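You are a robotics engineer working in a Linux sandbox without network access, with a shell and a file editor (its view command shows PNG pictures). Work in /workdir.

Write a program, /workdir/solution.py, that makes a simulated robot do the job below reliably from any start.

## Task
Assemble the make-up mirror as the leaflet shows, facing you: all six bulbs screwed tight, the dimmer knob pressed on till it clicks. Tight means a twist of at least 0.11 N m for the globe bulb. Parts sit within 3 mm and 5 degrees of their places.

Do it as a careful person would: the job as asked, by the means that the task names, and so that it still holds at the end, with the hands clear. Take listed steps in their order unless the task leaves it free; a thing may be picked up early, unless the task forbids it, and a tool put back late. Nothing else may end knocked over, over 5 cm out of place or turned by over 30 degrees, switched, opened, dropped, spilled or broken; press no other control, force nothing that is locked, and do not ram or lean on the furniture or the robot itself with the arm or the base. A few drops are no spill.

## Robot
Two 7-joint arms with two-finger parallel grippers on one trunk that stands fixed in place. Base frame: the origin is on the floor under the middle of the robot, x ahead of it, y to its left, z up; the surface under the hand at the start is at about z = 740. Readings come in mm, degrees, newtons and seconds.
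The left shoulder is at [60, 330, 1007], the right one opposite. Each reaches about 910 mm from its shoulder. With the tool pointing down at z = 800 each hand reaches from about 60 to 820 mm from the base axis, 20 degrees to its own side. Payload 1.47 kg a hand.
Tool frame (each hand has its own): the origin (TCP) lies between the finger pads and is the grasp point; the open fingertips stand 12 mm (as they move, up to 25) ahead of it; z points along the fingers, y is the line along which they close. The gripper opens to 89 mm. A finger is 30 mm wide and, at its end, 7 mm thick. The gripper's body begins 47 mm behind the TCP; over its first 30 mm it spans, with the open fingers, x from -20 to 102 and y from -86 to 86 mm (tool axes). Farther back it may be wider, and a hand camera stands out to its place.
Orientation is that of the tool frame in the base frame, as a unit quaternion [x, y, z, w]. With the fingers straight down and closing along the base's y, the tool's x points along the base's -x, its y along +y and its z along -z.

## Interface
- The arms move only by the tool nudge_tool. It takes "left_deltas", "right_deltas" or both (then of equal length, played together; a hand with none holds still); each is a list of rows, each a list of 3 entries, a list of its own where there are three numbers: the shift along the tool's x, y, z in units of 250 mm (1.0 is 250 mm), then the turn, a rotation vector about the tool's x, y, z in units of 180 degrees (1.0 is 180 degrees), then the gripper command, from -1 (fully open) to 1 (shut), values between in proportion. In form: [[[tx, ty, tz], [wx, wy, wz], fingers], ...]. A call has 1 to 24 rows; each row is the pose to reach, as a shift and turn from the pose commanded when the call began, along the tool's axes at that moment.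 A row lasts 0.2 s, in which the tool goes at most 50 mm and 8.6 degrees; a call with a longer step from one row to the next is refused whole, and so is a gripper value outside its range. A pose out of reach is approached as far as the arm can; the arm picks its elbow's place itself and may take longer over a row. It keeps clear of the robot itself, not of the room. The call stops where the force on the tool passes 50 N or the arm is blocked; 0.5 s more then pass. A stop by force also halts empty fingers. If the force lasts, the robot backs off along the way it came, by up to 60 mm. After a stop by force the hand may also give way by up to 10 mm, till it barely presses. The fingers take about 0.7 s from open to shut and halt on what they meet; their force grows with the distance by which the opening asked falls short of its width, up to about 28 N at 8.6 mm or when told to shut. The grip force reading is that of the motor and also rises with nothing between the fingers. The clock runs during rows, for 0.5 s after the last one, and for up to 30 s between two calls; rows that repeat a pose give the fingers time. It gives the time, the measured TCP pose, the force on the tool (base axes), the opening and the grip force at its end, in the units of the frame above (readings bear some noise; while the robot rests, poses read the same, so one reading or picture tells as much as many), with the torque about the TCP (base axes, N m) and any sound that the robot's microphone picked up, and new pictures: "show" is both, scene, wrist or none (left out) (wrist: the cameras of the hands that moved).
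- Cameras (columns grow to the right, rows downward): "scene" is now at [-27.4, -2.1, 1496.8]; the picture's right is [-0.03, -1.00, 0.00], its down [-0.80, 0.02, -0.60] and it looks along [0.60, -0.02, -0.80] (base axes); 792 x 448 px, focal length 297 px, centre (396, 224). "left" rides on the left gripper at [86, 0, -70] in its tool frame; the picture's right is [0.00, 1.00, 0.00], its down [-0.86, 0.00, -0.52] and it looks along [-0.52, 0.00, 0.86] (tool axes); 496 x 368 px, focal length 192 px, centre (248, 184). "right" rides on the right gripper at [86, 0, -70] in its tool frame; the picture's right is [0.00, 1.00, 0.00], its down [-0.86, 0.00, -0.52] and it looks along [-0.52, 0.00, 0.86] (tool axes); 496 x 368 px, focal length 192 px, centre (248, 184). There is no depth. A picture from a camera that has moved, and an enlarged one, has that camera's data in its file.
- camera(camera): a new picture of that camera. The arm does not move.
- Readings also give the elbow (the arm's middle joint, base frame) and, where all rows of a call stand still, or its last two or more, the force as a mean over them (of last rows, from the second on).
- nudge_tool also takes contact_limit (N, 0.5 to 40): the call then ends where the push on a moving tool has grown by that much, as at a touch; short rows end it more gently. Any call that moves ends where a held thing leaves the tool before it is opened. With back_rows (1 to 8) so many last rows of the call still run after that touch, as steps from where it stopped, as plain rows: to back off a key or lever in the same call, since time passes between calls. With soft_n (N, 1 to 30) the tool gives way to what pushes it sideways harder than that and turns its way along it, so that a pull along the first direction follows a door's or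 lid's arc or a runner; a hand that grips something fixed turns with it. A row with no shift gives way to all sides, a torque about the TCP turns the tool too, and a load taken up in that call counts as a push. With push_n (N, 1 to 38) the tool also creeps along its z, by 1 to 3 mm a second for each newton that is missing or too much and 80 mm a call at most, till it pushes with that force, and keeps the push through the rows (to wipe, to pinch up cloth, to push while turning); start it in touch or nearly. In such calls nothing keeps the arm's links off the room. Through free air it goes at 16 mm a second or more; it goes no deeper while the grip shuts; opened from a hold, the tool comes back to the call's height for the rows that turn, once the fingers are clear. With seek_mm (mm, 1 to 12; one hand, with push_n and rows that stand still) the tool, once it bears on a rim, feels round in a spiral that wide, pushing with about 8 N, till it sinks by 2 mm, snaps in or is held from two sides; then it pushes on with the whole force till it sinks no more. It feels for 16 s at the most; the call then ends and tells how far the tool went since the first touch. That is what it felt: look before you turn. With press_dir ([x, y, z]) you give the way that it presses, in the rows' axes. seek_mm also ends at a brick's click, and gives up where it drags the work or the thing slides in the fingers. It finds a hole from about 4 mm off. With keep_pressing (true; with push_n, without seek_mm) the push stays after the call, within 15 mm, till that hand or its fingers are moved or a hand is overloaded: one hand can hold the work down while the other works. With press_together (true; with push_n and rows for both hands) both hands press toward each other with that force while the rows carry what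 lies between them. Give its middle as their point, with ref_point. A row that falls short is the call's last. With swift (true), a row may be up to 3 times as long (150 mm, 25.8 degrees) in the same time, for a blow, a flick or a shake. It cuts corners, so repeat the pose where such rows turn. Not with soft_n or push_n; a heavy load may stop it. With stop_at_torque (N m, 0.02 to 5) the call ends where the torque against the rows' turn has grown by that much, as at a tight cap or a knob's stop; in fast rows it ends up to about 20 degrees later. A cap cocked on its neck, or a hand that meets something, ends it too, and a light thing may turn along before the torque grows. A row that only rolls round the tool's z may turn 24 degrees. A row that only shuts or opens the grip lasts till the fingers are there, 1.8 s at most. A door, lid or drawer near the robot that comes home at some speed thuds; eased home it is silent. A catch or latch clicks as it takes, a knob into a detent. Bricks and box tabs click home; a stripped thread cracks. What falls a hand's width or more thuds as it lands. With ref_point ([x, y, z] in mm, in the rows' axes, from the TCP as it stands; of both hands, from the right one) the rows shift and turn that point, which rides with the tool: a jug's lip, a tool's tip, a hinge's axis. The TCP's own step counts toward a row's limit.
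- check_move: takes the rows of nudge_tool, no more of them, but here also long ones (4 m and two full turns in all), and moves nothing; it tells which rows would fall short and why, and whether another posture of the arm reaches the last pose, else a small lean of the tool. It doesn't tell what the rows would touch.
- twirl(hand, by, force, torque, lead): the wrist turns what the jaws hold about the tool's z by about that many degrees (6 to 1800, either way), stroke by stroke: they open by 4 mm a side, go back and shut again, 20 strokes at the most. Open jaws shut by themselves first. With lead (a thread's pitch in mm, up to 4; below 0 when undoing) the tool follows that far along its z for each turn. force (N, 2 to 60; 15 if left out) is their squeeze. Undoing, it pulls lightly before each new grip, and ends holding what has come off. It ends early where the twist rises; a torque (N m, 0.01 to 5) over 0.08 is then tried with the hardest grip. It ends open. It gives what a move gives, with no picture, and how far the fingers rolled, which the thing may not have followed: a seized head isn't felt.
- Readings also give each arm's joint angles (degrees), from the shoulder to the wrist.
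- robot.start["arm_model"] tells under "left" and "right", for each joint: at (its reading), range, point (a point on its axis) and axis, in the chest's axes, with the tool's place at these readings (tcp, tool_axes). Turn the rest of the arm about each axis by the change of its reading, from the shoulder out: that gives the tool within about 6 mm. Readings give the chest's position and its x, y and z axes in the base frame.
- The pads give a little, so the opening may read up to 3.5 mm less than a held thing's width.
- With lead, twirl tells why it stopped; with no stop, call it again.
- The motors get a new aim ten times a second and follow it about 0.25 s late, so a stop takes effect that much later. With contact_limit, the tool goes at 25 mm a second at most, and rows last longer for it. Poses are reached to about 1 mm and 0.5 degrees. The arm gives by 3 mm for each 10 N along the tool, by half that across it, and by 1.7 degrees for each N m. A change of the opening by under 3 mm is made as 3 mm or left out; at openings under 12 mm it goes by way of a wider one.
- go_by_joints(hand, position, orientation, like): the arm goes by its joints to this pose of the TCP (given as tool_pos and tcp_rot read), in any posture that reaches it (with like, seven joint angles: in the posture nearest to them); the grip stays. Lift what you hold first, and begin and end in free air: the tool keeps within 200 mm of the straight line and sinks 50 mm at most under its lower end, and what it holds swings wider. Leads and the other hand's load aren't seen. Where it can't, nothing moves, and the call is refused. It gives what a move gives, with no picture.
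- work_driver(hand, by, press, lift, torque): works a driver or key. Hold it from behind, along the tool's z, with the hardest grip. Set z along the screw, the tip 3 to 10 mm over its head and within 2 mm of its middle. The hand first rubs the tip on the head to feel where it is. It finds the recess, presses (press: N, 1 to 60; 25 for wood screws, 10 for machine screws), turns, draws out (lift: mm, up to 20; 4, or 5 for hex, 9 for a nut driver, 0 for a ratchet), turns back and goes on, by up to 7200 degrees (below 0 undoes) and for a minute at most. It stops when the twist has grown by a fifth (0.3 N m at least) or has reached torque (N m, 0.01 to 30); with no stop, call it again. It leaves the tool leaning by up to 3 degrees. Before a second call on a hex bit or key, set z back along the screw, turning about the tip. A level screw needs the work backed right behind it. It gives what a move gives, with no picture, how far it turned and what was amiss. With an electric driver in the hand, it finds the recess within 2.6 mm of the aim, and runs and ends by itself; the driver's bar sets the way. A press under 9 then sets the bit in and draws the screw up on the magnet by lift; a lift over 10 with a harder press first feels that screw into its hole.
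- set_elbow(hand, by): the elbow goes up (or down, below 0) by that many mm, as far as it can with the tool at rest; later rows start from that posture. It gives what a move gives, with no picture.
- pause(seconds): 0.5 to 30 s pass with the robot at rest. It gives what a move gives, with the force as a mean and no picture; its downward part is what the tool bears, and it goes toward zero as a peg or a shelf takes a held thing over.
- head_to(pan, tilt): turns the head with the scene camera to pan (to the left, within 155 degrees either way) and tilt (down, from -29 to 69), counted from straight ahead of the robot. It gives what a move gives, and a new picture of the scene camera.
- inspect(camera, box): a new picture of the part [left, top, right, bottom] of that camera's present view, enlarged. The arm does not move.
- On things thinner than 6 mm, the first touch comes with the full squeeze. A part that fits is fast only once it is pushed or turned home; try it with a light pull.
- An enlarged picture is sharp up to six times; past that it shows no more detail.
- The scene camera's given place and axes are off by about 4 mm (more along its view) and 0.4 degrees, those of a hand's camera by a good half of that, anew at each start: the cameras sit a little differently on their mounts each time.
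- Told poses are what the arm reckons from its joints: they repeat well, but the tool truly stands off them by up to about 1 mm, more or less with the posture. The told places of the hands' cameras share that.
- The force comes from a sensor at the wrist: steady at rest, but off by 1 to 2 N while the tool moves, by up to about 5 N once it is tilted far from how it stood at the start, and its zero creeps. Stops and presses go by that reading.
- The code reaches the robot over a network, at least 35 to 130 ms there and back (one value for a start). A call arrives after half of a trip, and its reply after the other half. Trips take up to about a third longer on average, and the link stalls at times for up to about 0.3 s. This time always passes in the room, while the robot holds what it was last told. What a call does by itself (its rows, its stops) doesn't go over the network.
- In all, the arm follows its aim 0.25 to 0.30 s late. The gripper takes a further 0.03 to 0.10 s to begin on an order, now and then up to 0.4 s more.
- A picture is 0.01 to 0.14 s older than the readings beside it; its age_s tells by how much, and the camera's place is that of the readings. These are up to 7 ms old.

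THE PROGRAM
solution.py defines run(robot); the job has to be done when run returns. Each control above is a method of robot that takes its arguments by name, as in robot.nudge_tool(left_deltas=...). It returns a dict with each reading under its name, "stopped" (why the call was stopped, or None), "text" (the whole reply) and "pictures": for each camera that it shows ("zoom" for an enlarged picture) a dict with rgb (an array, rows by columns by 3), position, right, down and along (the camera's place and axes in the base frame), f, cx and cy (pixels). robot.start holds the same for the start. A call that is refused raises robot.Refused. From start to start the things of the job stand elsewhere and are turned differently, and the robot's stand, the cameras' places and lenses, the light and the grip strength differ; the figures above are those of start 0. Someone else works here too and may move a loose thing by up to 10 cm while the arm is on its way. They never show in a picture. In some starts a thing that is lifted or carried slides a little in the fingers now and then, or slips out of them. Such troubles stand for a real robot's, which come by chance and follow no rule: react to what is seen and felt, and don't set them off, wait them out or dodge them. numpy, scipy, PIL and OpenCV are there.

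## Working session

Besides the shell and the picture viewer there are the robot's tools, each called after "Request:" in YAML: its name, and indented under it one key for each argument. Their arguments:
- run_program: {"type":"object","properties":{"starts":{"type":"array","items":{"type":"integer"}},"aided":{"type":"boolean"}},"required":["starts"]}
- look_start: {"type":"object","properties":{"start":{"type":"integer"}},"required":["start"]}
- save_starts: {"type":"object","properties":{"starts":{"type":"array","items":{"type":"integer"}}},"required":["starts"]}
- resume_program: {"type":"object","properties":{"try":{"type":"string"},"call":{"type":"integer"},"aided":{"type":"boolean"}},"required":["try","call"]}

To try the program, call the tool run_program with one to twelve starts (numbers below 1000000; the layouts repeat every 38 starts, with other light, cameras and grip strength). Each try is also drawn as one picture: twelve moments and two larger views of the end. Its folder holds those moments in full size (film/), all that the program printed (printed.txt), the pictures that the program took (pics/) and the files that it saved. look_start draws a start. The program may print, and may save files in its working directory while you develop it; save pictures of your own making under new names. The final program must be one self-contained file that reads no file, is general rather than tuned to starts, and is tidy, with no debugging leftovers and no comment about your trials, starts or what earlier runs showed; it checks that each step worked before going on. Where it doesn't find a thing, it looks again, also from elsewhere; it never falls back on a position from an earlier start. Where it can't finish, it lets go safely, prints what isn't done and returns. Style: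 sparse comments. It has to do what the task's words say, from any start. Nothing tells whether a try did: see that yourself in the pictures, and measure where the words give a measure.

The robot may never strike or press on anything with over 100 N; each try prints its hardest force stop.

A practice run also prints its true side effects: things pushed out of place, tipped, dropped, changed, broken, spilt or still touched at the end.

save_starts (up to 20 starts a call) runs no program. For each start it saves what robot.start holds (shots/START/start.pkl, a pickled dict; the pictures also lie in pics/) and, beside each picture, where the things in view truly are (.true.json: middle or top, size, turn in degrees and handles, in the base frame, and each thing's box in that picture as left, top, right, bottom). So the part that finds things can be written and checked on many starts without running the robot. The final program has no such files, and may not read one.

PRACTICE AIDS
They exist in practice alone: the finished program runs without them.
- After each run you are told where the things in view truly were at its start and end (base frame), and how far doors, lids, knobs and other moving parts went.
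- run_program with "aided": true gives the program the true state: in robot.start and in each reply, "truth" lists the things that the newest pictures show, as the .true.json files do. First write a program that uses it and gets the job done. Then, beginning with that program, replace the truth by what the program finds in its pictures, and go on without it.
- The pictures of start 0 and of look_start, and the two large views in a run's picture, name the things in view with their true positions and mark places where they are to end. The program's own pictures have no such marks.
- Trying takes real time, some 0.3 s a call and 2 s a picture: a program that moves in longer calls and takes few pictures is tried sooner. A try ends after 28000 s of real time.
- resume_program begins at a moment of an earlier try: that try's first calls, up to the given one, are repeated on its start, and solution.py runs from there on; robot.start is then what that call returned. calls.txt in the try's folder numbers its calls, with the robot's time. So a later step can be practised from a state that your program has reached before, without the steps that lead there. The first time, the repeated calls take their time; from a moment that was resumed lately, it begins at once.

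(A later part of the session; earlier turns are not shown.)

```bash
cd /workdir && cat src/g_job.py src/k_run.py; cat dev/hd.py dev/t40.py dev/ed.py
```

```text
# ---------------------------------------------------------------- the job

# How far ahead of the TCP a globe's centre is held: from the side, and end on.
SIDE_DEPTHS, END_DEPTH = (14, 17, 19.5), 8
# How steeply the hand comes at the lying frame's edge.
PITCH = 35
# How far a globe's centre stands out from the socket's mouth.
LOOSE, TIGHT = 37.8, 29.5
# The thread's lead in mm a degree, the degrees for which it surely runs free, and the twist to reach in N m.
LEAD, FREE_TURNS, TWIST = 2.25 / 360, 760, .19


def top_grasp(depth, side, over=0, lean=0):
    """A grasp of the frame's top edge."""
    return turn(X, lean, np.array([0, 120, -9.])) @ pointing((0, 144 - depth, over), -Y, side * X)


def lit(k):
    """The name of the bulb in a socket."""
    return f'bulb in socket {k}'


def facing(T, out, roll):
    """A pose on a thing's z axis that points back at it."""
    return T @ pointing(out * Z, -Z, Y) @ turn(Z, roll)


class Job(Bench):

    def __init__(self, robot):
        super().__init__(robot)
        self.righted, self.raised, self.stand = False, None, None
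        self.turned, self.tight, self.laid = {}, set(), set()

    def prepare(self):
        self.find_walls()
        self.survey()
        for arm in self.arms:
            if 'frame' not in self.places:
                self.search('frame')
            self.calibrate(arm)
            arm.park()
        F = self.places['frame']
        picture = self.scene.look(apply(F, SOCKETS), 35)
        fit([picture], frame_outline, F, (.3, .3, .3, .05, .05, .1), 12, mount=(4, 4, 8, .4, .4, .4))
        self.forget('leaflet', 'rest')
        self.calibrated = True
        self.survey()
        self.sweep('bulb')

    # -- bulbs into the holders

    def lying(self):
        return [name for name in self.loose('bulb') if not self.holder_under(self.spot(name))]

    def stand_bulbs(self, chosen):
        """Stands the chosen bulbs in the holders, where the hand can take them end on."""
        waiting, arm = set(), None
        for _ in range(16):
            names = [name for name in chosen() if name not in waiting]
            if not names:
                return
            name = min(names, key=lambda n: (self.arm_for(n) is not arm, n not in self.seen, self.spot(n)[0]))
            arm = self.arm_for(name)
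            arm.other.park()
            point = self.spot(name)
            try:
                for away in (None, 90 * arm.sign, 180):
                    if name in self.places and name not in self.seen:
                        self.look_round(arm, point, away)
                if name in chosen():
                    self.stand_bulb(arm, name)
                    waiting = set()
            except Moved:
                continue
            except Cramped:
                if arm.held:
                    raise
                waiting.add(name)

    def crowding(self, point, *parts):
        """Whether a bulb here would hinder the taking of a part that is still loose."""
        for name in set(parts or SEATS) & set(self.places) - self.fitted:
            if name in ROUND and norm((self.spot(name) - point)[:2]) < ROUND[name][2] + 48:
                return True
            if name == 'frame':
                globe = Room({'globe': [(shift(point), (0, 0, 0), GLOBE)]})
                lanes = [between(way[:3], 15, 8) for way in self.frame_ways()]
                if all(globe.hand_clearance(lane, hand_balls(48)).min() < 5 for lane in lanes):
                    return True
        return False

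    def in_the_way(self, *parts):
        """The bulbs that hinder the taking of these parts, or that lie by the place of the foot."""
        return [name for name in self.loose('bulb') if self.crowding(self.spot(name), *parts) or
                (not parts or 'foot' in parts) and name in self.lying() and
                any(within(T, (150, 105), self.spot(name)) for T in (self.places.get('foot', self.stand), self.stand))]

    def bulb_places(self, arm, name, hinders):
        """(cost, pose) of a bulb stood in a free holder or, once, laid on a free spot."""
        places = []
        for holder in self.loose('holder'):
            T = bulb_at(self.spot(holder) + (BULB_TIP - 13) * Z, -Z)
            across = self.arm_for(holder) is not arm
            skip = name, holder, 'table', *self.loose('board')
            gap = self.room.hand_clearance([T, shift(-20 * Z) @ T], as_balls(SHAPES['bulb']), skip)
            if gap.min() > 0 and not self.crowding(T[:3, 3]) and (self.in_a_row > 1 or not across):
                places += [(30 * across, T @ turn(Z, roll)) for roll in range(0, 360, 30)]
        spots = np.array([self.table + (x, arm.sign * y, 0) for x in range(90, 400, 30) for y in range(210, 500, 30)])
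        gaps = self.room.clearance(spots[:, None] + 10 * Z, 0, (name, 'table'))
        gaps *= [not self.crowding(spot + GLOBE * Z) for spot in spots]
        i = np.argmax(np.minimum(gaps, 90) - .05 * norm(spots - (450, 330 * arm.sign, TABLE)))
        if gaps[i] > 55 and name not in self.laid and (places or hinders):
            places += [(25, leaning(spots[i] + (GLOBE + .5) * Z, 69, toward, roll))
                       for toward in (-45, 0, 45) for roll in range(0, 360, 30)]
        return places

    def place_costs(self, arm, name, places, grasps):
        poses = np.array([T for _, T in places])[None] @ np.array(grasps)[:, None]
        cost = np.array([c for c, _ in places]) + arm.strain(poses)
        ok = np.isfinite(cost) & (poses[..., 2, 2] < -.2) & (np.abs(poses[..., 2, 1]) < .55)
        gaps = np.full(cost.shape, -1.)
        gaps[ok] = self.roomy(poses[ok], 51, (name,))
        return cost + np.where(gaps > 1.5, np.maximum(0, 5 - gaps), np.inf)

    def stand_bulb(self, arm, name):
        B, places = self.places[name], self.bulb_places(arm, name, name in self.in_the_way())
        base = yaw_of(pointing(B[:3, 3], Z, B[:3, 2] + 1e-6 * X))
        rolls = *range(-45, 46, 15), *range(135, 226, 15)
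        aims = [leaning(B[:3, 3], tilt, base + toward, roll - toward) for tilt in (0, 15, 30, 42, 54)
                for toward in ((0, 30, -30, 60, -60, 90, -90, 180) if tilt else (0,)) for roll in rolls]
        poses = np.array([aims @ shift(0, 0, -depth) for depth in SIDE_DEPTHS])
        clear = self.grip_room(poses.reshape(-1, 4, 4), 2 * GLOBE, name).reshape(len(poses), -1) > .5
        grasps = inv(B) @ poses[clear & (clear.cumsum(0) == 1) & np.isfinite(arm.strain(poses))]
        grasps = grasps[np.abs(grasps[:, 2, 1]) < .72]
        if not len(grasps) or not places:
            raise Cramped('a bulb is hemmed in')
        axis = grasps[:, 2, :3]
        costs = self.place_costs(arm, name, places, grasps).min(1) + norm(grasps[:, :3, 3])
        costs += np.interp(np.abs(axis[:, 1]), (0, .52, .72), (0, 4, 25)) + 5 * (axis[:, 0] < 0) - 3 * axis[:, 2]
        self.take(arm, name, [(c, G, None) for c, G in zip(costs, grasps)], 2 * GLOBE, fit_bulb)
        self.lift(arm)
        self.check_hold(arm, 2 * GLOBE, fit_carried)
        costs = self.place_costs(arm, name, places, [arm.grasp])[0]
        ends = [T @ arm.grasp for _, T in places]
        ways = [(c, [shift(0, 0, 60) @ P, P, P @ shift(0, 0, -65)]) for c, P in zip(costs, ends)]
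        T = places[arm.reach(ways)][1]
        holder = self.holder_under(T[:3, 3])
        self.check_hold(arm, 2 * GLOBE, fit_carried)
        arm.move(shift(0, 0, 17) @ T @ arm.grasp, step=20, settle=1)
        if not holder:
            arm.move(T @ arm.grasp, step=2, settle=1, contact_limit=2.5)
        elif not arm.insert(T, -Z, 7):
            raise Trouble('a bulb does not go into its holder')
        self.release(arm, 51)
        self.note(name, T)
        if not holder:
            self.seen.discard(name)
            self.laid.add(name)
            return
        share, B = fit_limb(arm.camera.look(T[:3, 3], 48), T)
        if share < .45 or not self.holder_under(B[:3, 3]):
            raise Trouble('a bulb does not stay in its holder')

    # -- setbacks

    def sweep(self, kind):
        """Looks over the table with the hands' cameras while something of this kind is missing."""
        for x, y in ((330, 200), (130, 330), (480, 160), (380, 430), (130, 100)):
            for arm in self.arms:
                if not self.missing(kind):
                    return
                point = self.table + (x, y * arm.sign, 0)
                arm.other.park()
                try:
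                    picture = self.look_round(arm, point, reach=190)
                except Cramped:
                    continue
                if kind in ROUND:
                    self.note_round(kind, picture, point, 190)
                elif kind != 'bulb':
                    (self.note_foot if kind == 'foot' else self.note_frame)(picture, point, 190)

    def search(self, kind):
        """Looks for a missing thing with the scene camera, then with the hands' cameras."""
        self.survey()
        self.sweep(kind)
        if not self.loose(kind):
            raise Trouble(f'no {kind} is to be seen')

    def set_down(self, arm):
        """Puts the held thing back where it was taken, or failing that straight down."""
        T = arm.source
        try:
            if arm.held != 'foot':
                if arm.load[2, 3] < TABLE + 85:
                    arm.move(shift(0, 0, 30) @ arm.pose, step=5, contact_limit=8)
                arm.travel(*[shift(0, 0, up) @ T @ arm.grasp for up in (60, 0)])
                arm.move(shift(0, 0, 17) @ T @ arm.grasp, step=20)
                if self.holder_under(T[:3, 3]):
                    arm.insert(T, -Z, 7)
        except Slipped:
            return
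        except Trouble as trouble:
            print(f'Setback: {trouble}.')
        arm.move(shift(0, 0, TABLE - arm.pose[2, 3]) @ arm.pose, step=5, contact_limit=2.5)

    def clear_hand(self, arm):
        """Lets go of what the hand holds, unless it is the frame, and draws it back from what is near."""
        if arm.held and arm.grip(0) > 10:
            if arm is self.bearer:
                arm.move(shift(0, 0, 40) @ arm.pose, step=10, contact_limit=15)
                return
            self.set_down(arm)
        arm.held = None
        if arm.width < arm.opening - 3:
            arm.grip(min(89, arm.opening + 10))
        if self.room.hand_clearance(arm.pose, arm.balls()) < 30:
            arm.move(arm.pose @ shift(0, 0, -65), step=15, contact_limit=15)

    def next_step(self):
        if not self.calibrated:
            return self.prepare
        if 'knob' in self.fitted and 'foot' in self.fitted and not self.snaps:
            return self.press_knob
        for name, step in zip(PARTS, (self.turn_foot, self.install_knob, self.install_dish, self.install_frame)):
            if name not in self.fitted:
                if self.bearer:
                    return step if name == 'frame' else self.lay_frame
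                return step if name in self.places else lambda: self.search(name)
        if len(self.tight) < 6:
            return self.install_bulb
        return None if self.righted else self.right_frame

    def work(self):
        """Takes the steps in their order; after a setback it clears the hands, looks again and goes on."""
        unsure = False
        while self.in_a_row < 6 and self.setbacks < 25:
            try:
                if unsure:
                    for arm in self.arms:
                        self.clear_hand(arm)
                    if self.calibrated:
                        self.survey()
                    unsure = False
                step = self.next_step()
                if step is None:
                    self.survey()
                    if self.next_step() is None:
                        return
                else:
                    step()
                    self.in_a_row, self.left.vain, self.right.vain = 0, [], []
            except Exception as trouble:
                print(f'Setback: {trouble}.')
                self.in_a_row, self.setbacks, unsure = self.in_a_row + 1, self.setbacks + 1, True
                for arm in self.arms:
                    arm.vain.append(arm.pose)

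    def finish(self):
        for arm in self.arms:
            for act in (self.lay_frame if self.bearer else lambda: None, lambda: self.clear_hand(arm), arm.park):
                try:
                    act()
                except Exception as trouble:
                    print(f'Setback: {trouble}.')
        undone = [f'the {name} is not in place' for name in PARTS if name not in self.fitted]
        if 'knob' in self.fitted and not self.snaps:
            undone.append('the knob has not clicked')
        if len(self.tight) < 6:
            undone.append(f'{6 - len(self.tight)} of the bulbs are not tight')
        elif not self.righted:
            undone.append('the frame may lean in its slot')
        print(f'Not done: {"; ".join(undone)}.' if undone else 'The mirror is assembled and all six bulbs are tight.')


def run(robot):
    job = Job(robot)
    job.work()
    job.finish()
"""data set: pictures of a held knob or dish -> (run, call, name, picture, tool pose, fitted pose, error to truth)"""
exec(open('/workdir/dev/off.py').read())
import builtins, glob, re, json
from PIL import Image
exec(open('/workdir/dev/pc.py').read().split("if __name__")[0])
print = builtins.print
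def held_set(pattern='04[0-3]*'):
    out = []
    for f in sorted(glob.glob(f'/workdir/runs/{pattern}/log.txt')):
        run = f.split('/')[-2]; L = open(f).read().split('\n'); j = None
        if run[:3] in ('033', '035', '040', '044') or not glob.glob(f'/workdir/runs/{run}/state_c*.pkl'): continue
        for i, l in enumerate(L):
            m = re.match(r'>> check_hold (\w+)', l)
            e = m and re.match(r'\s+(knob|dish) at \[(.*?)\] err \[(.*?)\].*#(\d+)', L[i + 2])
            if not e: continue
            if j is None:
                j = begin(Dummy(), sorted(glob.glob(f'/workdir/runs/{run}/state_c*.pkl'))[0]); pm = picmap(run)
            arm = getattr(j, m[1]); p = pm[int(e[4])]; d = json.load(open(p[:-4] + '.json')); d['rgb'] = np.array(Image.open(p).convert('RGB'))
            P = Picture(d, arm.camera); tool = P.told @ inv(arm.camera.offset)
            T = shift(np.array(e[2].split(), float) + (9 if e[1] == 'knob' else 13) * Z)
            out.append((run, int(e[4]), e[1], P, tool, T, np.array(e[3].split(), float)))
    return out
exec(open('/workdir/dev/hd.py').read())
import time
D = held_set('0[34][0-9]*'); print(len(D))
def fit_dish2(picture, T):
    return fit([picture], dish_outline, T, (3, 3, 1.5, 3, 3, 0), 4)
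def slid(picture, refit, T, tool):
    share, F = refit(picture, T)
    if share > .7 and norm((F - T)[:3, 3]) < 2: return share, F, 0
    guesses = [shift(tool[:3, :3] @ (x, 0, z)) @ T for x in (-5, 0, 5) for z in (-6, -3, 0, 3, 6)]
    return *max((refit(picture, G) for G in guesses), key=lambda f: f[0] - .008 * norm((f[1] - T)[:3, 3])), 1
rng = np.random.default_rng(0); R = {}
for run, call, name, P, tool, T, err in D[::2]:
    refit = fit_knob if name == 'knob' else fit_dish
    true = shift(-err) @ T
    s0, F0 = refit(P, true)
    a = rng.uniform(0, 6.28); d = rng.uniform(3, 7) * np.array([np.cos(a), 0, np.sin(a)])
    prior = shift(tool[:3, :3] @ d) @ turn(tool[:3, 1], rng.uniform(-4, 4), F0[:3, 3]) @ F0
    s1, F1 = refit(P, prior); t = time.process_time()
    s2, F2, w = slid(P, refit, prior, tool); t = time.process_time() - t
    R.setdefault(name, []).append((s0, s1, norm((F1 - F0)[:2, 3]), abs((F1 - F0)[2, 3]), s2, norm((F2 - F0)[:2, 3]), abs((F2 - F0)[2, 3]), angle(F2[:3, 2], Z), w, t))
for k, v in R.items():
    print(k, len(v), 's0 s1 xy z | s2 xy z tilt wide t'); print(np.percentile(v, [0, 10, 50, 90, 100], axis=0))
def sub(f, a, b, n=1):
    f = f if '/' in f else __import__('glob').glob(f'/workdir/src/{f}_*.py')[0]
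    s = open(f).read(); assert s.count(a) >= 1, (f, a[:60]); assert n != 1 or s.count(a) == 1, (f, a[:60], s.count(a)); open(f, 'w').write(s.replace(a, b))
def span(f, a, b, new):
    f = f if '/' in f else __import__('glob').glob(f'/workdir/src/{f}_*.py')[0]
    s = open(f).read(); assert s.count(a) == 1, (a, s.count(a)); i = s.index(a); j = s.index(b, i) if b else len(s); open(f, 'w').write(s[:i] + new + s[j:])
```

```bash
cd /workdir && cat src/e_find.py && grep -n "SEATS\|SHAPES\|^RING\|^SHAFT\|^SLOT" src/d_parts.py src/a_math.py src/c_picture.py
```

```text
# ---------------------------------------------------------------- finding things

def best(found):
    return max(found, key=lambda f: f[0], default=(0, None))


def spun(point, yaws, anchor=(0, 0, 0)):
    return [shift(point) @ turn(Z, yaw) @ shift(np.negative(anchor)) for yaw in yaws]


def within(T, half, points):
    return (np.abs(apply(inv(T), points)[..., :2]) < half).all(-1)


def level(point, z):
    return np.array([point[0], point[1], z])


def settle(picture, outline, T, yaw=2):
    """Refines the pose of something that stands level at a known height."""
    return fit([picture], outline, T, (5, 5, .3, .05, .05, yaw), 4)


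def find_table(picture):
    """The middle of the table's front edge."""
    point = np.array([280, 0, TABLE])
    for way in (Y, X, Y):
        guesses = [point + s * way for s in range(-260, 261, 3)]
        point = max(guesses, key=lambda p: evidence(picture, table_outline, shift(p)))
    return point


def find_cloth(picture, centre, reach):
    """Boxes round large pink heaps."""
    points, layers, seen = picture.from_above(level(centre, TABLE + 20), reach, 8)
    pink = layers @ np.float32(PINK)
    count, labels = cv2.connectedComponents(((pink > np.median(pink[seen]) + .45) & seen).astype('u1'))
    heaps = [points[labels == i] for i in range(1, count) if (labels == i).sum() > 130]
    return [(shift((h.min(0) + h.max(0)) / 2), (*np.ptp(h, axis=0)[:2] / 2, 50), 0) for h in heaps]


def find_frame(picture, centre, reach, askew=False):
    spots = blobs(picture, GOLD, 9, level(centre, FRAME_REST + 19), reach + 120, 20)
    layout, guesses = SOCKETS * [1, 1, 0], []
    for a in spots:
        for b in spots[np.abs(norm(spots - a) - 90) < 8]:
            yaw = np.degrees(np.arctan2(*(a - b)[1::-1])) - 90
            for socket in layout[:4]:
                T = spun(level(a, FRAME_REST), [yaw], socket)[0]
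                misses = norm(apply(T, layout)[:, None, :2] - spots[:, :2]).min(1)
                guesses.append((np.exp(-(misses / 10) ** 2).sum(), T))
    score, T = best(match(picture, frame_outline, [T @ turn(Z, a) for a in (-2, 0, 2)], 8)
                    for _, T in sorted(guesses, key=lambda g: -g[0])[:6])
    if T is None:
        return score, T
    T = settle(picture, frame_outline, T)[1]
    if askew and score < .7:
        poses = [T @ motion((0, 0, sink, a, b, c))
                 for sink in (0, -20) for a in (-8, 0, 8) for b in (-9, 0, 9) for c in range(-9, 10, 3)]
        tries = sorted((match(picture, frame_outline, [P], 12) for P in poses), key=lambda f: -f[0])[:4]
        A = best(fit([picture], frame_outline, P, (8, 8, 15, 5, 5, 3), 8) for _, P in tries)[1]
        score, T = best([(score + .05, T), (match(picture, frame_outline, [A], 2)[0], A)])
    return score, best((match(picture, tongue_outline, [F], 2)[0], F) for F in (T, T @ turn(Z, 180)))[1]


def find_rest(picture, frame, near):
    """Finds the frame's rest near a pose, by the edges that the frame leaves in view."""
    for span in (30, 6):
        rows, eye = rest_outline(picture.eye(near)), picture.eye(frame)
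        points = apply(inv(frame) @ near, rows[:, :3])
        crossing = points + (eye - points) * (points[:, 2:] / (points[:, 2:] - eye[2]))
        rows = rows[~within(np.eye(4), (101, 123), crossing) & ~within(shift(0, -151, 0), (28, 36), crossing)]
        near = match(picture, lambda eye: rows, [near @ turn(Z, a) for a in range(-6, 7)], span)[1]
    return settle(picture, lambda eye: rows, near)


def find_foot(picture, centre, reach, free):
    spots = [p for p in blobs(picture, GOLD, 20, level(centre, TABLE + 42), reach + 30, 12) if free(p)][:4]
    score, T = best(match(picture, foot_outline, spun(p, range(0, 360, 10), SLOT - 12 * Z), 16, 4) for p in spots)
    if T is None:
        return score, T
    score, T = match(picture, foot_outline, [T @ turn(Z, a) for a in range(-8, 9, 2)], 8)
    return score, settle(picture, foot_outline, T)[1]


def find_boards(picture, centre, reach, free):
    found = []
    for p in [p for p in blobs(picture, DARK, 60, level(centre, BOARD_TOP), reach, 12) if free(p)][:5]:
        score, T = match(picture, board_outline, spun(p, range(-90, 90, 6)), 60, 6)
        for span, cell in ((45, 3), (8, 2)):
            score, T = match(picture, board_outline, [T @ turn(Z, a) for a in range(-4, 5, 2)], span, cell)
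        if score > .52:
            found.append((score, settle(picture, board_outline, T)[1]))
    return distinct(found, 140)[:2]


def holders_on(picture, board):
    """The three holders' mouths, whichever way round the board lies."""
    def score(places):
        return sum(match(picture, holder_outline, [shift(p)], 2, 1)[0] for p in places)
    return max((apply(board, HOLDERS * [a, b, 1]) for a in (1, -1) for b in (1, -1)), key=score)


def find_leaflet(picture, centre, reach):
    T = best(match(picture, leaflet_outline, spun(level(centre, TABLE) + (x, y, 0), range(-24, 25, 4)), 48, 8)
             for x in range(0, reach, 100) for y in range(-reach, reach + 1, 100))[1]
    return match(picture, leaflet_outline, [T @ turn(Z, a) for a in range(-4, 5)], 16)


def find_round(picture, outline, kind, radius, top, centre, reach, free):
    spots = [p for p in blobs(picture, kind, radius, level(centre, top - 3), reach, 16) if free(p)][:6]
    cell = min(2, 3 / picture.scale(centre))
    return best(match(picture, outline, [shift(level(p, top))], .7 * radius, cell) for p in spots)


def find_globes(picture, centre, reach, free):
    spots = [p for p in blobs(picture, PALE, GLOBE, level(centre, TABLE + 27), reach, 60) if free(p)]
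    eye = picture.pose[:3, 3]
    found = [match(picture, globe_outline, [shift(p + unit(eye - p) * d) for d in (0, -8, 10, 22)], 14) for p in spots]
    return distinct([f for f in found if f[0] > .4], 30)


def distinct(found, apart):
    kept = []
    for score, T in sorted(found, key=lambda f: -f[0]):
        if all(norm(T[:3, 3] - K[:3, 3]) > apart for _, K in kept):
            kept.append((score, T))
    return kept


def bulb_at(centre, axis):
    return pointing(centre, axis, np.cross(axis, (.1, .2, 1)))


def fit_globe(picture, centre):
    """Refines a globe's place: (share of its outline that fits, centre)."""
    view = pointing(centre, centre - picture.pose[:3, 3], X + .3 * Y)
    share, T = fit([picture], globe_outline, view, (4, 4, 15, 0, 0, 0), 3.5)
    return share, T[:3, 3]


def fit_bulb(picture, T):
    return fit([picture], bulb_outline, T, (2, 2, 2, 6, 6, 0), 2.5)


def leans(T, step, n):
    return [T @ motion((0, 0, 0, a * step, b * step, 0)) for a in range(-n, n + 1) for b in range(-n, n + 1)]


def find_base(picture, centre, floor):
    """How a bulb lies whose globe has this centre: (whether the picture leaves no doubt, pose)."""
    tilts = np.radians([180, 165, 148, 130, 115, 100, 85, 70, 54, 36, 18, 0])
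    poses = [bulb_at(centre, heading(a) * np.sin(t) - Z * np.cos(t))
             for t in tilts[centre[2] - 35 * np.cos(tilts) > floor + 2]
             for a in np.linspace(0, 360, int(1 + 40 * np.sin(t)), endpoint=False)]
    found = []
    for _, tip in distinct([(evidence(picture, bulb_outline, B, 2.5), B @ shift(40 * Z)) for B in poses], 9)[:8]:
        guess = max(leans(tip @ shift(-40 * Z), 3, 2), key=lambda B: evidence(picture, bulb_outline, B))
        share, B = fit_bulb(picture, guess)
        found.append(((share - .55) * len(bulb_outline(picture.eye(B))) + .3 * evidence(picture, bulb_outline, B), B))
    score, B = best(found)
    rival = best(f for f in found if angle(f[1][:3, 2], B[:3, 2]) > 14)[0]
    return score > max(rival + 4, 15) and angle(picture.eye(B), Z) < 135, B


def fit_limb(picture, T, reach=12):
    """Finds a globe that lies close before the camera; its turn stays."""
    view = pointing(T[:3, 3], T[:3, 3] - picture.pose[:3, 3], picture.pose[:3, 0])
    axis = T[:3, 2] @ view[:3, :3]

    def outline(eye):
        rows = ball(eye, GLOBE, ANY, 64)
        return rows[rows[:, 6:9] @ axis < .75]

    depths = range(-reach, reach + 1, 3)
    guesses = [view] + [match(picture, outline, [view @ shift(0, 0, d)], reach, .7)[1] for d in depths]
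    share, view = max((fit([picture], outline, guess, (2, 2, 4, 0, 0, 0), 1.2) for guess in guesses),
                      key=lambda f: f[0] - .012 * norm(f[1][:3, 3] - T[:3, 3]))
    return share, pose(view[:3, 3], T[:3, :3])


def fit_carried(picture, T):
    """Finds a bulb that is held from the side."""
    share, T = fit_limb(picture, T)
    return share, fit([picture], lambda eye: bulb_outline(eye) * (np.arange(12) < 9), T, (.2, .2, .2, 6, 6, 0), 2.5)[1]


def fit_held(picture, T):
    """Finds a bulb that is held end on."""
    T = fit_limb(picture, T)[1]
    tips = distinct([(evidence(picture, held_outline, L), L @ shift(40 * Z)) for L in leans(T, 1.5, 8)], 2.5)[:4]
    guesses = [T] + [tip @ shift(-40 * Z) for _, tip in tips]
    found = [fit([picture], held_outline, guess, (1, 1, 1, 3, 3, 0), 1) for guess in guesses]
    return max(found, key=lambda f: f[0] - .004 * angle(f[1][:3, 2], T[:3, 2]))


def fit_collar(picture, B):
    """Finds the socket that a bulb points into: (share of it that fits, how far the globe stands out)."""
    def collar(out):
        return B @ shift(0, 0, out) @ turn(X, 180)
    out = max(np.arange(25, 47, .5), key=lambda out: match(picture, collar_outline(out), [collar(out)], 1, .5)[0])
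    M = match(picture, collar_outline(out), [collar(out)], 2, .5)[1]
    share, M = fit([picture], collar_outline(out), M, (1, 1, 2, 0, 0, 0), 1.2)
    return share, apply(inv(B), picture.on_plane(picture.project(M[:3, 3]), B[:3, 3], B[:3, 0]))[2]


def pointer_yaw(picture, T):
    """The knob's pose, turned so that its y runs along the dark pointer."""
    along, across = np.linspace(4.5, 10, 12), np.linspace(-2.2, 2.2, 23)
    T = min((T @ turn(Z, yaw) for yaw in range(0, 360, 3)),
            key=lambda K: picture.at(picture.project(apply(K, np.outer(along, Y))))[..., 0].sum())
    light = picture.at(picture.project(apply(T, along[:, None, None] * Y + across[:, None] * X)), True).sum(-1)
    dark = np.maximum(0, (light[:, [0, -1]].min(1) + light.min(1))[:, None] / 2 - light) + 1e-6
    slope = np.polyfit(along, dark @ across / dark.sum(1), 1)[0]
    return T @ turn(Z, -np.degrees(np.clip(slope, -.15, .15)))


def fit_foot(picture, T):
    return settle(picture, foot_outline, T)


def fit_dish(picture, T):
    return fit([picture], dish_outline, T, (3, 3, 1.5, 3, 3, 0), 4)


def fit_knob(picture, T):
    guesses = T, match(picture, chamfer_outline, [T], 9, .6)[1]
    share, T = best(fit([picture], chamfer_outline, guess, (3, 3, 1, 1.5, 1.5, 0), 1.5) for guess in guesses)
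    return share, pointer_yaw(picture, T)
src/d_parts.py:13:SLOT, RING, SHAFT = np.array([0, 29, 54.]), np.array([-60, -18.2, 20]), np.array([66, -22, 20.])
src/d_parts.py:14:SEATS = {'knob': shift(SHAFT + 19 * Z), 'dish': shift(RING + 26 * Z),
src/d_parts.py:21:SHAPES = {
```

```bash
cd /workdir && cat src/d_parts.py; cat dev/e16.py dev/e22.py dev/mk.sh
```

```text
# ---------------------------------------------------------------- the parts

PARTS = 'foot', 'knob', 'dish', 'frame'
BOARD_TOP, FRAME_REST = TABLE + 8, TABLE + 41
TABLE_HALF, TABLE_DEPTH = 615, 820

# The frame's origin is the middle of its plate: x across, y up, z out of its face.
SOCKETS = np.array([(x, y, 25.) for y in (90, 0, -90) for x in (-74, 74)])
TONGUE_END = np.array([0, -182., 0])
# The foot's origin is under its middle: x to its right, y to its back.
SLOT, RING, SHAFT = np.array([0, 29, 54.]), np.array([-60, -18.2, 20]), np.array([66, -22, 20.])
SEATS = {'knob': shift(SHAFT + 19 * Z), 'dish': shift(RING + 26 * Z),
         'frame': pose((0, 29, 204), np.array([X, Z, -Y]).T)}
# A board's origin is the middle of its floor; y points to the side with the holders.
HOLDERS = np.array([(x, 30, 13.) for x in (-75, -15, 45)])
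# A bulb's origin is the centre of its globe; z points to its base.
GLOBE, BULB_TIP = 20., 41.

SHAPES = {
    'bulb': [(shift(0, 0, 0), (0, 0, 0), GLOBE), (shift(0, 0, 19), (0, 0, 0), 10.5), (shift(0, 0, 31), (0, 0, 4), 7)],
    'knob': [(shift(0, 0, -9), (13, 9), 0)],
    'dish': [(shift(0, 0, -13), (28, 13), 0)],
    'foot': [(shift(0, 0, 10), (100, 57.5, 10), 0), (shift(SLOT - 17 * Z), (33, 17, 17), 0),
             (shift(RING + 2.5 * Z), (25, 2.5), 0), (shift(SHAFT + 7 * Z), (3, 7), 0)],
    'frame': [(shift(0, 0, 0), (98, 120, 9), 0), (shift(0, -151, 0), (23, 31, 9), 0)]
    + [(shift(s - 8 * Z), (11, 8), 0) for s in SOCKETS],
    'rest': [(shift(0, -35, -35), (95, 155, 6), 0)] + [(shift(0, y, -21), (88, 13, 12), 0) for y in (95, -92)],
    'board': [(shift(0, 0, -2.5), (110, 75, 5.5), 0)],
    'holder': [(shift(0, 0, -6.5), (13.7, 6.5), 0)],
    'leaflet': [(turn(Y, 20) @ shift(15, 0, 142), (15, 212, 142), 0), (shift(145, 0, 130), (55, 212, 135), 0)],
}


def socket_outline(eye):
    return drum(eye, np.zeros(3), 11.05, 13.7, GOLD, 16)


def mouth_outline(eye):
    """A socket seen from close by."""
    near = unit(eye * [1, 1, 0])
    lip, floor = ring(-1.4 * Z, 7.4, GOLD, 24, -1), ring(-14.4 * Z, 7.4, GOLD, 24, -1)
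    return np.vstack([drum(eye, -.4 * Z, 11.5, 13.6, GOLD, 32), ring(np.zeros(3), 8.7, ANY, 24),
                      lip[lip[:, :3] @ near > 4], floor[floor[:, :3] @ near < -4]])


def collar_outline(out):
    """What is seen of a socket past a bulb whose globe stands so far out."""
    def outline(eye):
        rows = np.vstack([drum(eye, -.4 * Z, 11.5, 13.6, GOLD, 40), ring(np.zeros(3), 8.7, ANY, 32)])
        return rows[~behind_bulb(out * Z + rows[:, :3] * [1, 1, -1], out * Z + eye * [1, 1, -1], .8)]
    return outline


def frame_outline(eye):
    return np.vstack([socket_outline(eye - s) + np.r_[s, np.zeros(9)] for s in SOCKETS])


def foot_outline(eye):
    dots = [ring(SHAFT + 18.5 * heading(210 - 40 * k), .5 + .18 * k, SHADE, 4) for k in range(3, 7)]
    return np.vstack([oblong(SLOT, (32.8, 16.9), GOLD, 6), oblong(SLOT, (23.6, 9.7), SHADE, 5),
                      hoop(eye, RING + 2.8 * Z, 22.5, 2.3, GOLD, 16),
                      block(eye, (0, 0, 10), (100, 57.5, 10), PALE, 12, 3)] + dots * int(norm(eye) < 400))


def knob_outline(eye):
    rim = ring(-2.2 * Z, 13, np.add(GOLD, (.6, 0, 0)), 32)
    return np.vstack([rim] + [ring(np.zeros(3), 11.6, ANY, 16)] * int(norm(eye) < 400))


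def chamfer_outline(eye):
    """The knob seen from close by, over any ground."""
    rim = ring(-2.2 * Z, 13, ANY, 24)
    return np.vstack([rim[(rim[:, 6:9] + .6 * Z) @ unit(eye) > .2], ring(np.zeros(3), 11.6, ANY, 32)])


def dish_outline(eye):
    return np.vstack([drum(eye, np.zeros(3), 28, 16, PINK, 32), ring(np.zeros(3), 24.2, ANY, 16)])


def tongue_outline(eye):
    return np.vstack([line((23 * s, -182, 9), (23 * s, -122, 9), s * X, PALE, 8) for s in (1, -1)]
                     + [line((-23, -182, 9), (23, -182, 9), -Y, PALE, 6)])


def holder_outline(eye):
    return np.vstack([ring(np.zeros(3), 7.7, SHADE, 20), ring(np.zeros(3), 13.7, ANY, 20)])


def board_outline(eye):
    return block(eye, (0, 0, -2.5), (110, 75, 5.5), DARK, 14)


def rest_outline(eye):
    return block(eye, (0, -35, -35.5), (95, 155, 5.5), DARK, 40)


def table_outline(eye):
    return oblong(np.array([TABLE_DEPTH / 2, 0, 0]), (TABLE_DEPTH / 2, TABLE_HALF), WOOD, 30)


def leaflet_outline(eye):
    return np.vstack([line((0, -210, 0), (0, 210, 0), -X, PALE, 24)] +
                     [line((0, 210 * s, 0), (22, 210 * s, 60), s * Y, PALE, 5) for s in (1, -1)])


def globe_outline(eye):
    return ball(eye, GLOBE, PALE)


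def limb_outline(eye):
    """A globe seen from close by, where its shaded parts may be darker than the ground."""
    return ball(eye, GLOBE, ANY, 48)


def lamps_outline(eye):
    """The six globes of the finished frame, about the end of its tongue."""
    rows = [ball(eye - centre, GLOBE, ANY) + np.r_[centre, np.zeros(9)] for centre in SOCKETS - TONGUE_END + 27.5 * Z]
    return np.vstack([edges[edges[:, 8] > -.3] for edges in rows])


def behind_bulb(points, eye, margin):
    way = points[:, None] + unit(eye - points[:, None]) * np.arange(1, 60, 1.5)[:, None]
    body = np.interp(way[..., 2], [15, 16, 21, 26.4, 26.5, 39, 42, 43], [0, 12, 9.5, 9, 6.4, 6.4, 0, -1])
    return ((norm(way) < GLOBE + margin / 2) | (norm(way[..., :2]) < body + margin)).any(1)


def bulb_outline(eye):
    near = unit(eye * [1, 1, 0] + 1e-6)
    side, rows = np.cross(Z, near), []
    cones = (12, 16, 9.5, 21, PALE, 3), (9.5, 21, 9, 26.5, PALE, 4), (6.4, 27, 6.4, 37, ANY, 5)
    for r0, h0, r1, h1, kind, n in cones:
        cos = (r0 - (r0 - r1) / (h1 - h0) * (eye[2] - h0)) / (eye @ near)
        for out in [cos * near + s * np.sqrt(1 - cos ** 2) * side for s in (1, -1) if abs(cos) < .9]:
            rows.append(line(r0 * out + h0 * Z, r1 * out + h1 * Z, out, kind, n))
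    rim, joint, steep = ring(26.5 * Z, 9, PALE, 32), ring(26.5 * Z, 6.4, PALE, 20, -1), unit(eye - 26.5 * Z)[2]
    front, back = rim[rim[:, :3] @ near > 1], rim[rim[:, :3] @ near < -1]
    front[:, 6:9] = Z + front[:, 6:9] * (steep < 0)
    rows += [front] * int(steep < .75) + [back] * int(.1 < steep < .75)
    rows += [joint[(joint[:, :3] @ near > 1) | (steep > .97)]] * int(steep > .5)
    dome = ball(eye - 35.6 * Z, 6.8, ANY, 24) + np.r_[35.6 * Z, np.zeros(9)]
    rows = np.vstack([ball(eye, GLOBE, PALE, 40), *rows, dome[dome[:, 2] > 35.5]])
    return rows[~behind_bulb(rows[:, :3], eye, -.3) & ((rows[:, 2] < 15.5) | (norm(rows[:, :3]) > GLOBE + .1))]


def held_outline(eye):
    """A bulb seen past its globe."""
    near, rows = unit(eye * [1, 1, 0]), []
    for radius, height, least, most in ((8.95, 26.5, .5, 2), (6.05, 39.45, .5, 2), (6.75, 38.2, -.1, .5)):
        rim = ring(height * Z, radius, ANY, 40)
        rows.append(rim[(rim[:, 6:9] @ near > least) & (rim[:, 6:9] @ near < most)])
    rows = np.vstack(rows)
    return np.vstack([limb_outline(eye), rows[~behind_bulb(rows[:, :3], eye, -2)]])
def run(robot):
    go(begin(robot))
def run(robot):
    job = begin(robot, '/workdir/runs/043_start393/state_c68.pkl'); job.calls = 68
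    def peek(tag):
        arm = job.right
        P = arm.camera.look(arm.pose[:3, 3], 60)
        T = [t for n, t in job.truths if n == job.calls and ('knob' in t['name'] or 'foot' in t['name'])]
        print('PEEK', tag, [(t['name'], t['centre'], t['yaw'], t['tilt']) for t in T], 'hand yaw', round(yaw_of(arm.pose), 1), 'twist', round(arm.twist, 3))
    for name in ('press', 'grip', 'insert'):
        def g(arm, *a, f=getattr(Arm, name), name=name, **k):
            r = f(arm, *a, **k); peek(name); return r
        setattr(Arm, name, g)
    try:
        job.install_knob(); arm = job.right; peek('after')
        print('fit', fit_knob(arm.camera.look(job.spot('knob'), 30), job.places['knob'])[0], yaw_of(fit_knob(arm.camera.look(job.spot('knob'), 30), job.places['knob'])[1]))
        arm.move(arm.pose @ shift(0, 0, 65), step=10, settle=1, contact_limit=5)
        arm.grip(0); arm.held = None
        for i in range(6):
            arm.roll(1.5, pace=1.5); peek(f'roll {i}')
            if abs(arm.twist) > .25: break
        arm.grip(37); arm.move(arm.pose @ shift(0, 0, -65), step=25); peek('end')
    except Exception: print(_tb.format_exc()[-1200:])
cd /workdir; cat src/*.py dev/dbg.py dev/$1.py > solution.py; python3 -c "import ast;ast.parse(open('solution.py').read())"
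```

```bash
cd /workdir && grep -n -B14 -A6 "no way there" runs/043_start380/log.txt | cut -c1-260 | head -60; grep -c "Refused\|no way there" runs/0[34]*/log.txt | grep -v ":0"
```

```text
524-#438 t=633.0 go_b L like=[93 -14 -51 124 -86 64 -65] off=5 p=[571.8 143.2 1104.6] F=[0.4 0.5 0.0] T=[-0.07 0.00 -0.02] op=48.8 q=[87 -13 -46 124 -85 62 -66] 
525-#439 t=634.5 go_b L like=[113 -26 -84 115 -62 63 -90] off=2 p=[604.0 232.4 1019.5] F=[-0.2 -0.2 -0.2] T=[0.01 -0.05 0.03] op=48.8 q=[113 -24 -84 115 -61 62 -91] 
526-#440 t=635.9 go_b L like=[134 -38 -117 105 -39 62 -115] off=3 p=[603.1 270.2 866.4] F=[0.1 0.0 -0.1] T=[0.00 0.01 0.03] op=48.8 q=[132 -40 -114 105 -41 63 -114] 
527-#441 t=636.9 nudg2 L  p=[600.3 270.3 866.4] F=[-0.3 -0.2 0.0] T=[0.02 -0.04 0.02] op=51.7 q=[132 -40 -114 106 -42 62 -113] 
528-#443 t=637.9 nudg1 L  p=[600.9 270.2 827.6] F=[-0.2 0.0 -0.4] T=[-0.01 -0.04 0.02] op=51.7 q=[134 -44 -117 107 -45 59 -111] 
529-#444 t=640.1 nudg8 L contact_limit=5 p=[600.3 270.0 796.5] F=[-0.2 -0.2 0.0] T=[0.03 -0.04 0.02] op=51.7 q=[135 -46 -120 107 -49 57 -109] 
530-#445 t=641.2 nudg1 L  p=[600.4 270.2 796.8] F=[-0.5 -0.1 0.2] T=[0.05 -0.04 0.02] op=38.8 q=[135 -46 -120 107 -49 57 -109] 
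531-   grasp [0.0 -0.5 8.7] axis [-0.00 -0.00 1.00] tool [-0.00 0.00 -1.00]
532-#446 t=642.8 nudg5 L  p=[600.3 269.3 866.1] F=[-0.1 -0.4 -0.5] T=[0.06 -0.03 0.01] op=38.8 q=[132 -41 -114 105 -42 63 -113] 
533-   check_bulb: grasp [0.19 -0.48 8.69] axis [-0.000 -0.010 1.000]
534-#448 t=648.9 go_b L like=[105 -35 -84 110 -52 72 -87] off=1 p=[586.6 331.4 1002.7] F=[-0.2 -0.3 -0.3] T=[0.04 -0.04 0.02] op=38.4 q=[105 -34 -85 110 -50 72 -88] 
535-#449 t=650.3 go_b L like=[78 -30 -54 115 -61 81 -61] off=4 p=[545.0 383.3 1115.4] F=[-0.2 0.0 -0.3] T=[-0.02 -0.05 0.01] op=38.4 q=[74 -27 -53 115 -59 79 -62] 
536-#450 t=651.6 go_b L like=[51 -24 -25 120 -71 90 -35] off=3 p=[497.9 402.6 1194.8] F=[-0.5 0.5 -0.8] T=[-0.03 -0.08 -0.04] op=38.4 q=[48 -23 -22 120 -70 89 -36] 
537-#451 t=653.0 go_b L like=[24 -18 5 124 -80 99 -10] off=1 p=[468.4 388.4 1236.2] F=[0.4 0.4 -0.8] T=[-0.02 -0.06 0.06] op=38.4 q=[23 -18 6 124 -80 99 -9] 
538:REFUSED go_by_joints [-3 -13 34 129 -90 108 16] it found no way there; nothing moved
539-BUG ~~~~^^^^^
540-  File "solution.py", line 507, in go
541-    stopped = self.job.call('go_by_joints', hand=self.side, position=T[:3, 3].tolist(),
542-              ~~~~~~~~~~~~~^^^^^^^^^^^^^^^^^^^^^^^^^^^^^^^^^^^^^^^^^^^^^^^^^^^^^^^^^^^^
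543-                            orientation=Rotation.from_matrix(T[:3, :3]).as_quat().tolist(),
544-                            ^^^^^^^^^^^^^^^^^^^^^^^^^^^^^^^^^^^^^^^^^^^^^^^^^^^^^^^^^^^^^^^
545-                            like=np.degrees(q).tolist())['stopped']
546-                            ^^^^^^^^^^^^^^^^^^^^^^^^^^^^
547-  File "solution.py", line 2422, in _call
548-    try: r = getattr(job.robot, name)(**k)
549-             ~~~~~~~~~~~~~~~~~~~~~~~~^^^^^
552-           ~~~~~~~~~~~~^^
555:Refused: it found no way there; nothing moved
556-
557:Setback: it found no way there; nothing moved.
558->> clear_hand left
559-#452 t=653.8 nudg1 L  p=[468.4 388.6 1236.1] F=[0.6 0.4 -0.9] T=[-0.01 -0.05 0.10] op=38.4 q=[23 -18 6 124 -80 99 -10] 
560->> set_down left
561-#453 t=655.3 go_b L like=[49 -27 -21 119 -74 92 -33] off=4 p=[485.3 412.4 1233.9] F=[0.4 0.2 -0.8] T=[-0.02 -0.04 0.06] op=38.4 q=[45 -27 -19 120 -73 91 -34] 
562-#454 t=656.7 go_b L like=[75 -36 -48 114 -68 86 -57] off=4 p=[537.1 414.0 1168.9] F=[-0.2 0.0 -0.3] T=[-0.04 -0.05 0.01] op=38.4 q=[71 -34 -47 114 -66 83 -58] 
563-#455 t=658.9 go_b L like=[101 -46 -75 109 -63 79 -81] off=2 p=[593.5 363.3 1038.4] F=[0.0 -0.1 -0.5] T=[0.01 -0.02 0.03] op=38.4 q=[100 -43 -76 109 -60 77 -82] 
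runs/032_start5/log.txt:2
runs/033_start0/log.txt:4
runs/035_start7/log.txt:10
runs/039_start163/log.txt:12
runs/041_start158/log.txt:1
runs/042_start40/log.txt:1
runs/042_start45/log.txt:1
runs/042_start53/log.txt:1
runs/042_start59/log.txt:1
runs/043_start380/log.txt:4
```

```bash
cd /workdir && cat dev/dbg.py; cat dev/sims.sh; ls runs/043_start398/*.pkl
```

```text
# ---- development only
import time as _time, pickle as _pickle, builtins as _b, os as _os, traceback as _tb
np.set_printoptions(precision=2, suppress=True, linewidth=200)
_LOG = None if _os.environ.get('FAKE') else open('log.txt', 'w')
def print(*a, **k):
    if a and str(a[0]).startswith('Setback'):
        e = __import__('sys').exc_info()[1]
        if not isinstance(e, Trouble): _b.print('BUG', _tb.format_exc()[-900:], file=_LOG); _b.print('BUG', repr(e))
        _b.print(*a)
    _b.print(*a, **k, file=_LOG, flush=True)
def _f(v, d=1): return '[' + ' '.join(f'{x:.{d}f}' for x in v) + ']'
def _call(job, name, **k):
    try: r = getattr(job.robot, name)(**k)
    except job.robot.Refused as e: print('REFUSED', name, _f(k.get('like', []), 0), e); raise
    job.state = r = {**job.state, **r}; job.calls = getattr(job, 'calls', 0) + 1; job.snaps += 'heard: snap' in r['text']
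    for t in r.get('truth') or []:
        if name in ('inspect', 'camera'): job.__dict__.setdefault('truths', []).append((job.calls, t))
    if name in ('inspect', 'camera'):
        if k['camera'] != 'scene' and name == 'inspect' and _os.environ.get('CAMLOG', ''):
            print('   cam', _f((inv(getattr(job, k['camera']).pose) @ camera_pose(r['pictures']['zoom']))[:3, 3], 2))
        return r
    h = k.get('hand') or ('left' if 'left_deltas' in k else 'right' if 'right_deltas' in k else getattr(job, '_h', 'left'))
    job._h = h
    extra = [l for l in r['text'].split('\n') if not l.startswith(('t:', 'left_', 'right_', 'chest', 'head pan', 'truth', 'left joints', 'right joints'))]
    o = ' '.join(f'{a}={b}' for a, b in k.items() if a not in ('left_deltas', 'right_deltas', 'hand', 'position', 'orientation', 'like', 'press_dir', 'ref_point'))
    n = len(k.get(h + '_deltas', []))
    if 'like' in k: o += f"like={_f(k['like'], 0)} off={np.abs(np.array(k['like']) - r[h + '_joint angles']).max():.0f}"
    print(f"#{job.calls} t={r['t']} {name[:4]}{n or ''} {h[0].upper()} {o} p={_f(r[h+'_tool_pos'])} F={_f(r[h+'_contact_force'])} T={_f(r[h+'_torque'],2)} op={r[h+'_opening']} q={_f(r[h+'_joint angles'],0)}", ' | '.join(extra)[:300])
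    return r
Bench.call = _call
def _wrap(cls, name, after=None, quiet=False):
    f = getattr(cls, name)
    def g(self, *a, **k):
        quiet or print(f'>> {name}', *[x.side if isinstance(x, Arm) else x for x in a if isinstance(x, (str, Arm))]); t = _time.process_time()
        try: r = f(self, *a, **k)
        except Trouble as e: print(f'!! {name}: {e}'); raise
        if after: after(self, r, *a)
        return r
    setattr(cls, name, g)
def tcentre(name, T):
    k = name.split()[0]
    return apply(T, {'bulb': (0, 0, 10.7), 'knob': (0, 0, -9), 'dish': (0, 0, -13), 'foot': (0, 0, 27), 'frame': (0, -31, 8), 'board': (0, 0, 2.5)}[k])
def versus(job, name, T, tag=''):
    """compares a pose with the newest truth"""
    key = {'bulb': 'globe', 'frame': 'mirror frame'}.get(name.split()[0], name.split()[0]); c = tcentre(name, T)
    L = [(n, t) for n, t in getattr(job, 'truths', [])[-150:] if key in t['name']]
    if not L: return
    near = [(n, t) for n, t in L if norm(np.array(t['centre']) - c) < 25] or L
    n, t = max(near, key=lambda x: (x[0], -norm(np.array(x[1]['centre']) - c)))
    tilt = angle(T[:3, 2], -Z if key == 'globe' else Z)
    print(f"   {tag} {name} at {_f(c)} err {_f(c - t['centre'])} yaw {yaw_of(T):.1f}/{t['yaw']} tilt {tilt:.1f}/{t['tilt']} (#{n})")
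def _places(job, r, *a):
    for n, T in job.places.items():
        if n.split()[0] in ('bulb', 'knob', 'dish', 'foot', 'frame') and n not in job.fitted and (not a or norm(T[:3, 3] - a[1]) < 150): versus(job, n, T)
_wrap(Bench, 'survey', _places); _wrap(Bench, 'look_round', _places)
_wrap(Bench, 'calibrate', lambda j, r, arm: (print('   mount', arm.camera.mount), versus(j, 'frame', j.places['frame'])))
_wrap(Bench, 'take', lambda j, r, arm, *a: print('   grasp', _f(inv(arm.grasp)[:3, 3]), 'axis', _f(arm.grasp[2, :3], 2), 'tool', _f(arm.pose[:3, 2], 2)))
_wrap(Job, 'look_at_foot', lambda j, r, *a: versus(j, 'foot', r))
_wrap(Bench, 'check_hold', lambda j, r, arm, *a: (print('   grasp', _f(inv(arm.grasp)[:3, 3]), 'axis', _f(arm.grasp[2, :3], 2)), versus(j, arm.held, arm.load)))
for _n in ('stand_bulb', 'turn_foot', 'install_knob', 'press_knob', 'install_dish', 'install_frame', 'lay_frame', 'reseat_frame', 'raise_frame', 'hand_over', 'insert_frame', 'install_bulb', 'clear_hand', 'set_down', 'search'):
    if hasattr(Job, _n): _wrap(Job, _n)
def save(job, tag):
    S = {k: v for k, v in job.__dict__.items() if not callable(v) and k not in ('robot', 'left', 'right', 'arms', 'scene', 'room', 'truths', 'state')}
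    D = dict(S=S, things=job.room.things, start=job.first, lens=job.scene.lens, smount=job.scene.mount, state={k: v for k, v in job.state.items() if k != 'pictures'},
             arms=[dict(mount=a.camera.mount, **{k: v for k, v in a.__dict__.items() if k not in ('job', 'room', 'chain', 'camera', 'other')}) for a in job.arms])
    S.pop('first'); _pickle.dump(D, open(f'state_{tag}.pkl', 'wb')); print(f'== saved {tag} at call {job.calls}')
def begin(robot, path=None):
    if not path:
        job = Job(robot); job.first = robot.start; return job
    D = _pickle.load(open(path, 'rb')); now = robot.start
    class R:
        start, Refused = D['start'], robot.Refused
        def __getattr__(s, n): return getattr(robot, n)
    job = Job(R()); job.first = D['start']; job.state = {**D['state'], **now, 'pictures': {'scene': D['lens']}}
    job.scene = Camera(job, 'scene', lambda: np.eye(4)); job.scene.mount = D['smount']; job.__dict__.update(D['S']); job.room.things = D['things']
    for a, d in zip(job.arms, D['arms']): a.camera.mount = d.pop('mount'); a.__dict__.update(d)
    return job
def steps(job, *names):
    try:
        for n in names: getattr(job, n)(); save(job, n)
    except Exception:
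        print(_tb.format_exc()[-700:]); _b.print('FAILED', _tb.format_exc()[-100:]); save(job, 'failed'); return True
def _show(name, f):
    def after(j, r, *a): print(f'   {name}:', f(j, r, *a))
    _wrap(Job, name, after, True)
_show('check_bulb', lambda j, r, arm: f"grasp {_f(inv(arm.grasp)[:3, 3], 2)} axis {_f(arm.grasp[2, :3], 3)}")
_show('see_socket', lambda j, r, arm, k: f"{k} {_f(r[:3, 3])} z {_f(r[:3, 2], 3)} vs seat {_f(apply(inv(j.places['foot'] @ SEATS['frame'] @ shift(SOCKETS[k])), r[:3, 3]))}")
_show('face_socket', lambda j, r, *a: r)
_show('standing_out', lambda j, r, *a: f'{r:.1f}')
_show('start_thread', lambda j, r, *a: r)
_show('regrip', lambda j, r, arm, k, *a: f"idle {r:.3f} turned {j.turned[k]:.0f} at {_f(j.spot(lit(k)))}")
_show('tighten', lambda j, r, arm, k, *a: f"turned {j.turned[k]:.0f}")
_show('check_frame', lambda j, r, arm, *a: (versus(j, 'frame', r), f"grasp {_f(arm.grasp[:3, 3])} {_f(rotvec(arm.grasp))}")[1])
def _next(job, _f0=Job.next_step):
    step = _f0(job)
    if step and job.scene and hasattr(job, 'first'): save(job, f'c{job.calls}')
    if 'knob' in job.fitted: versus(job, 'knob', job.places['knob'])
    if getattr(job, 'until', None) and job.until(job): raise KeyboardInterrupt
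    return step
Job.next_step = _next
def go(job, until=None):
    job.until = until
    try:
        job.work(); job.finish()
    except KeyboardInterrupt: pass
    except Exception:
        print(_tb.format_exc()[-1200:]); _b.print('CRASH', _tb.format_exc()[-150:]); save(job, 'failed')
    _b.print('setbacks', job.setbacks, 'fitted', len(job.fitted), 'tight', len(job.tight), 'cpu', int(_time.process_time()))
_show('frame_lean', lambda j, r: (versus(j, 'frame', j.places['foot'] @ SEATS['frame']), versus(j, 'foot', j.places['foot']), f'{r:.2f}')[2])
_wrap(Job, 'right_frame')
# usage: sims.sh seeds...  (two at a time)
cd /workdir; echo "$@" | tr ' ' '\n' | xargs -P 2 -n 1 python3 dev/sim.py 2>&1 | cut -c1-330 | grep -v '^ *$' | awk '{k=$0; sub(/\([0-9]+ /,"(",k)} k!=p && k!=pp {print} {pp=p; p=k}'
runs/043_start398/state_c115.pkl
runs/043_start398/state_c147.pkl
runs/043_start398/state_c238.pkl
runs/043_start398/state_c330.pkl
runs/043_start398/state_c415.pkl
runs/043_start398/state_c51.pkl
runs/043_start398/state_c510.pkl
runs/043_start398/state_c67.pkl
runs/043_start398/state_c91.pkl
```

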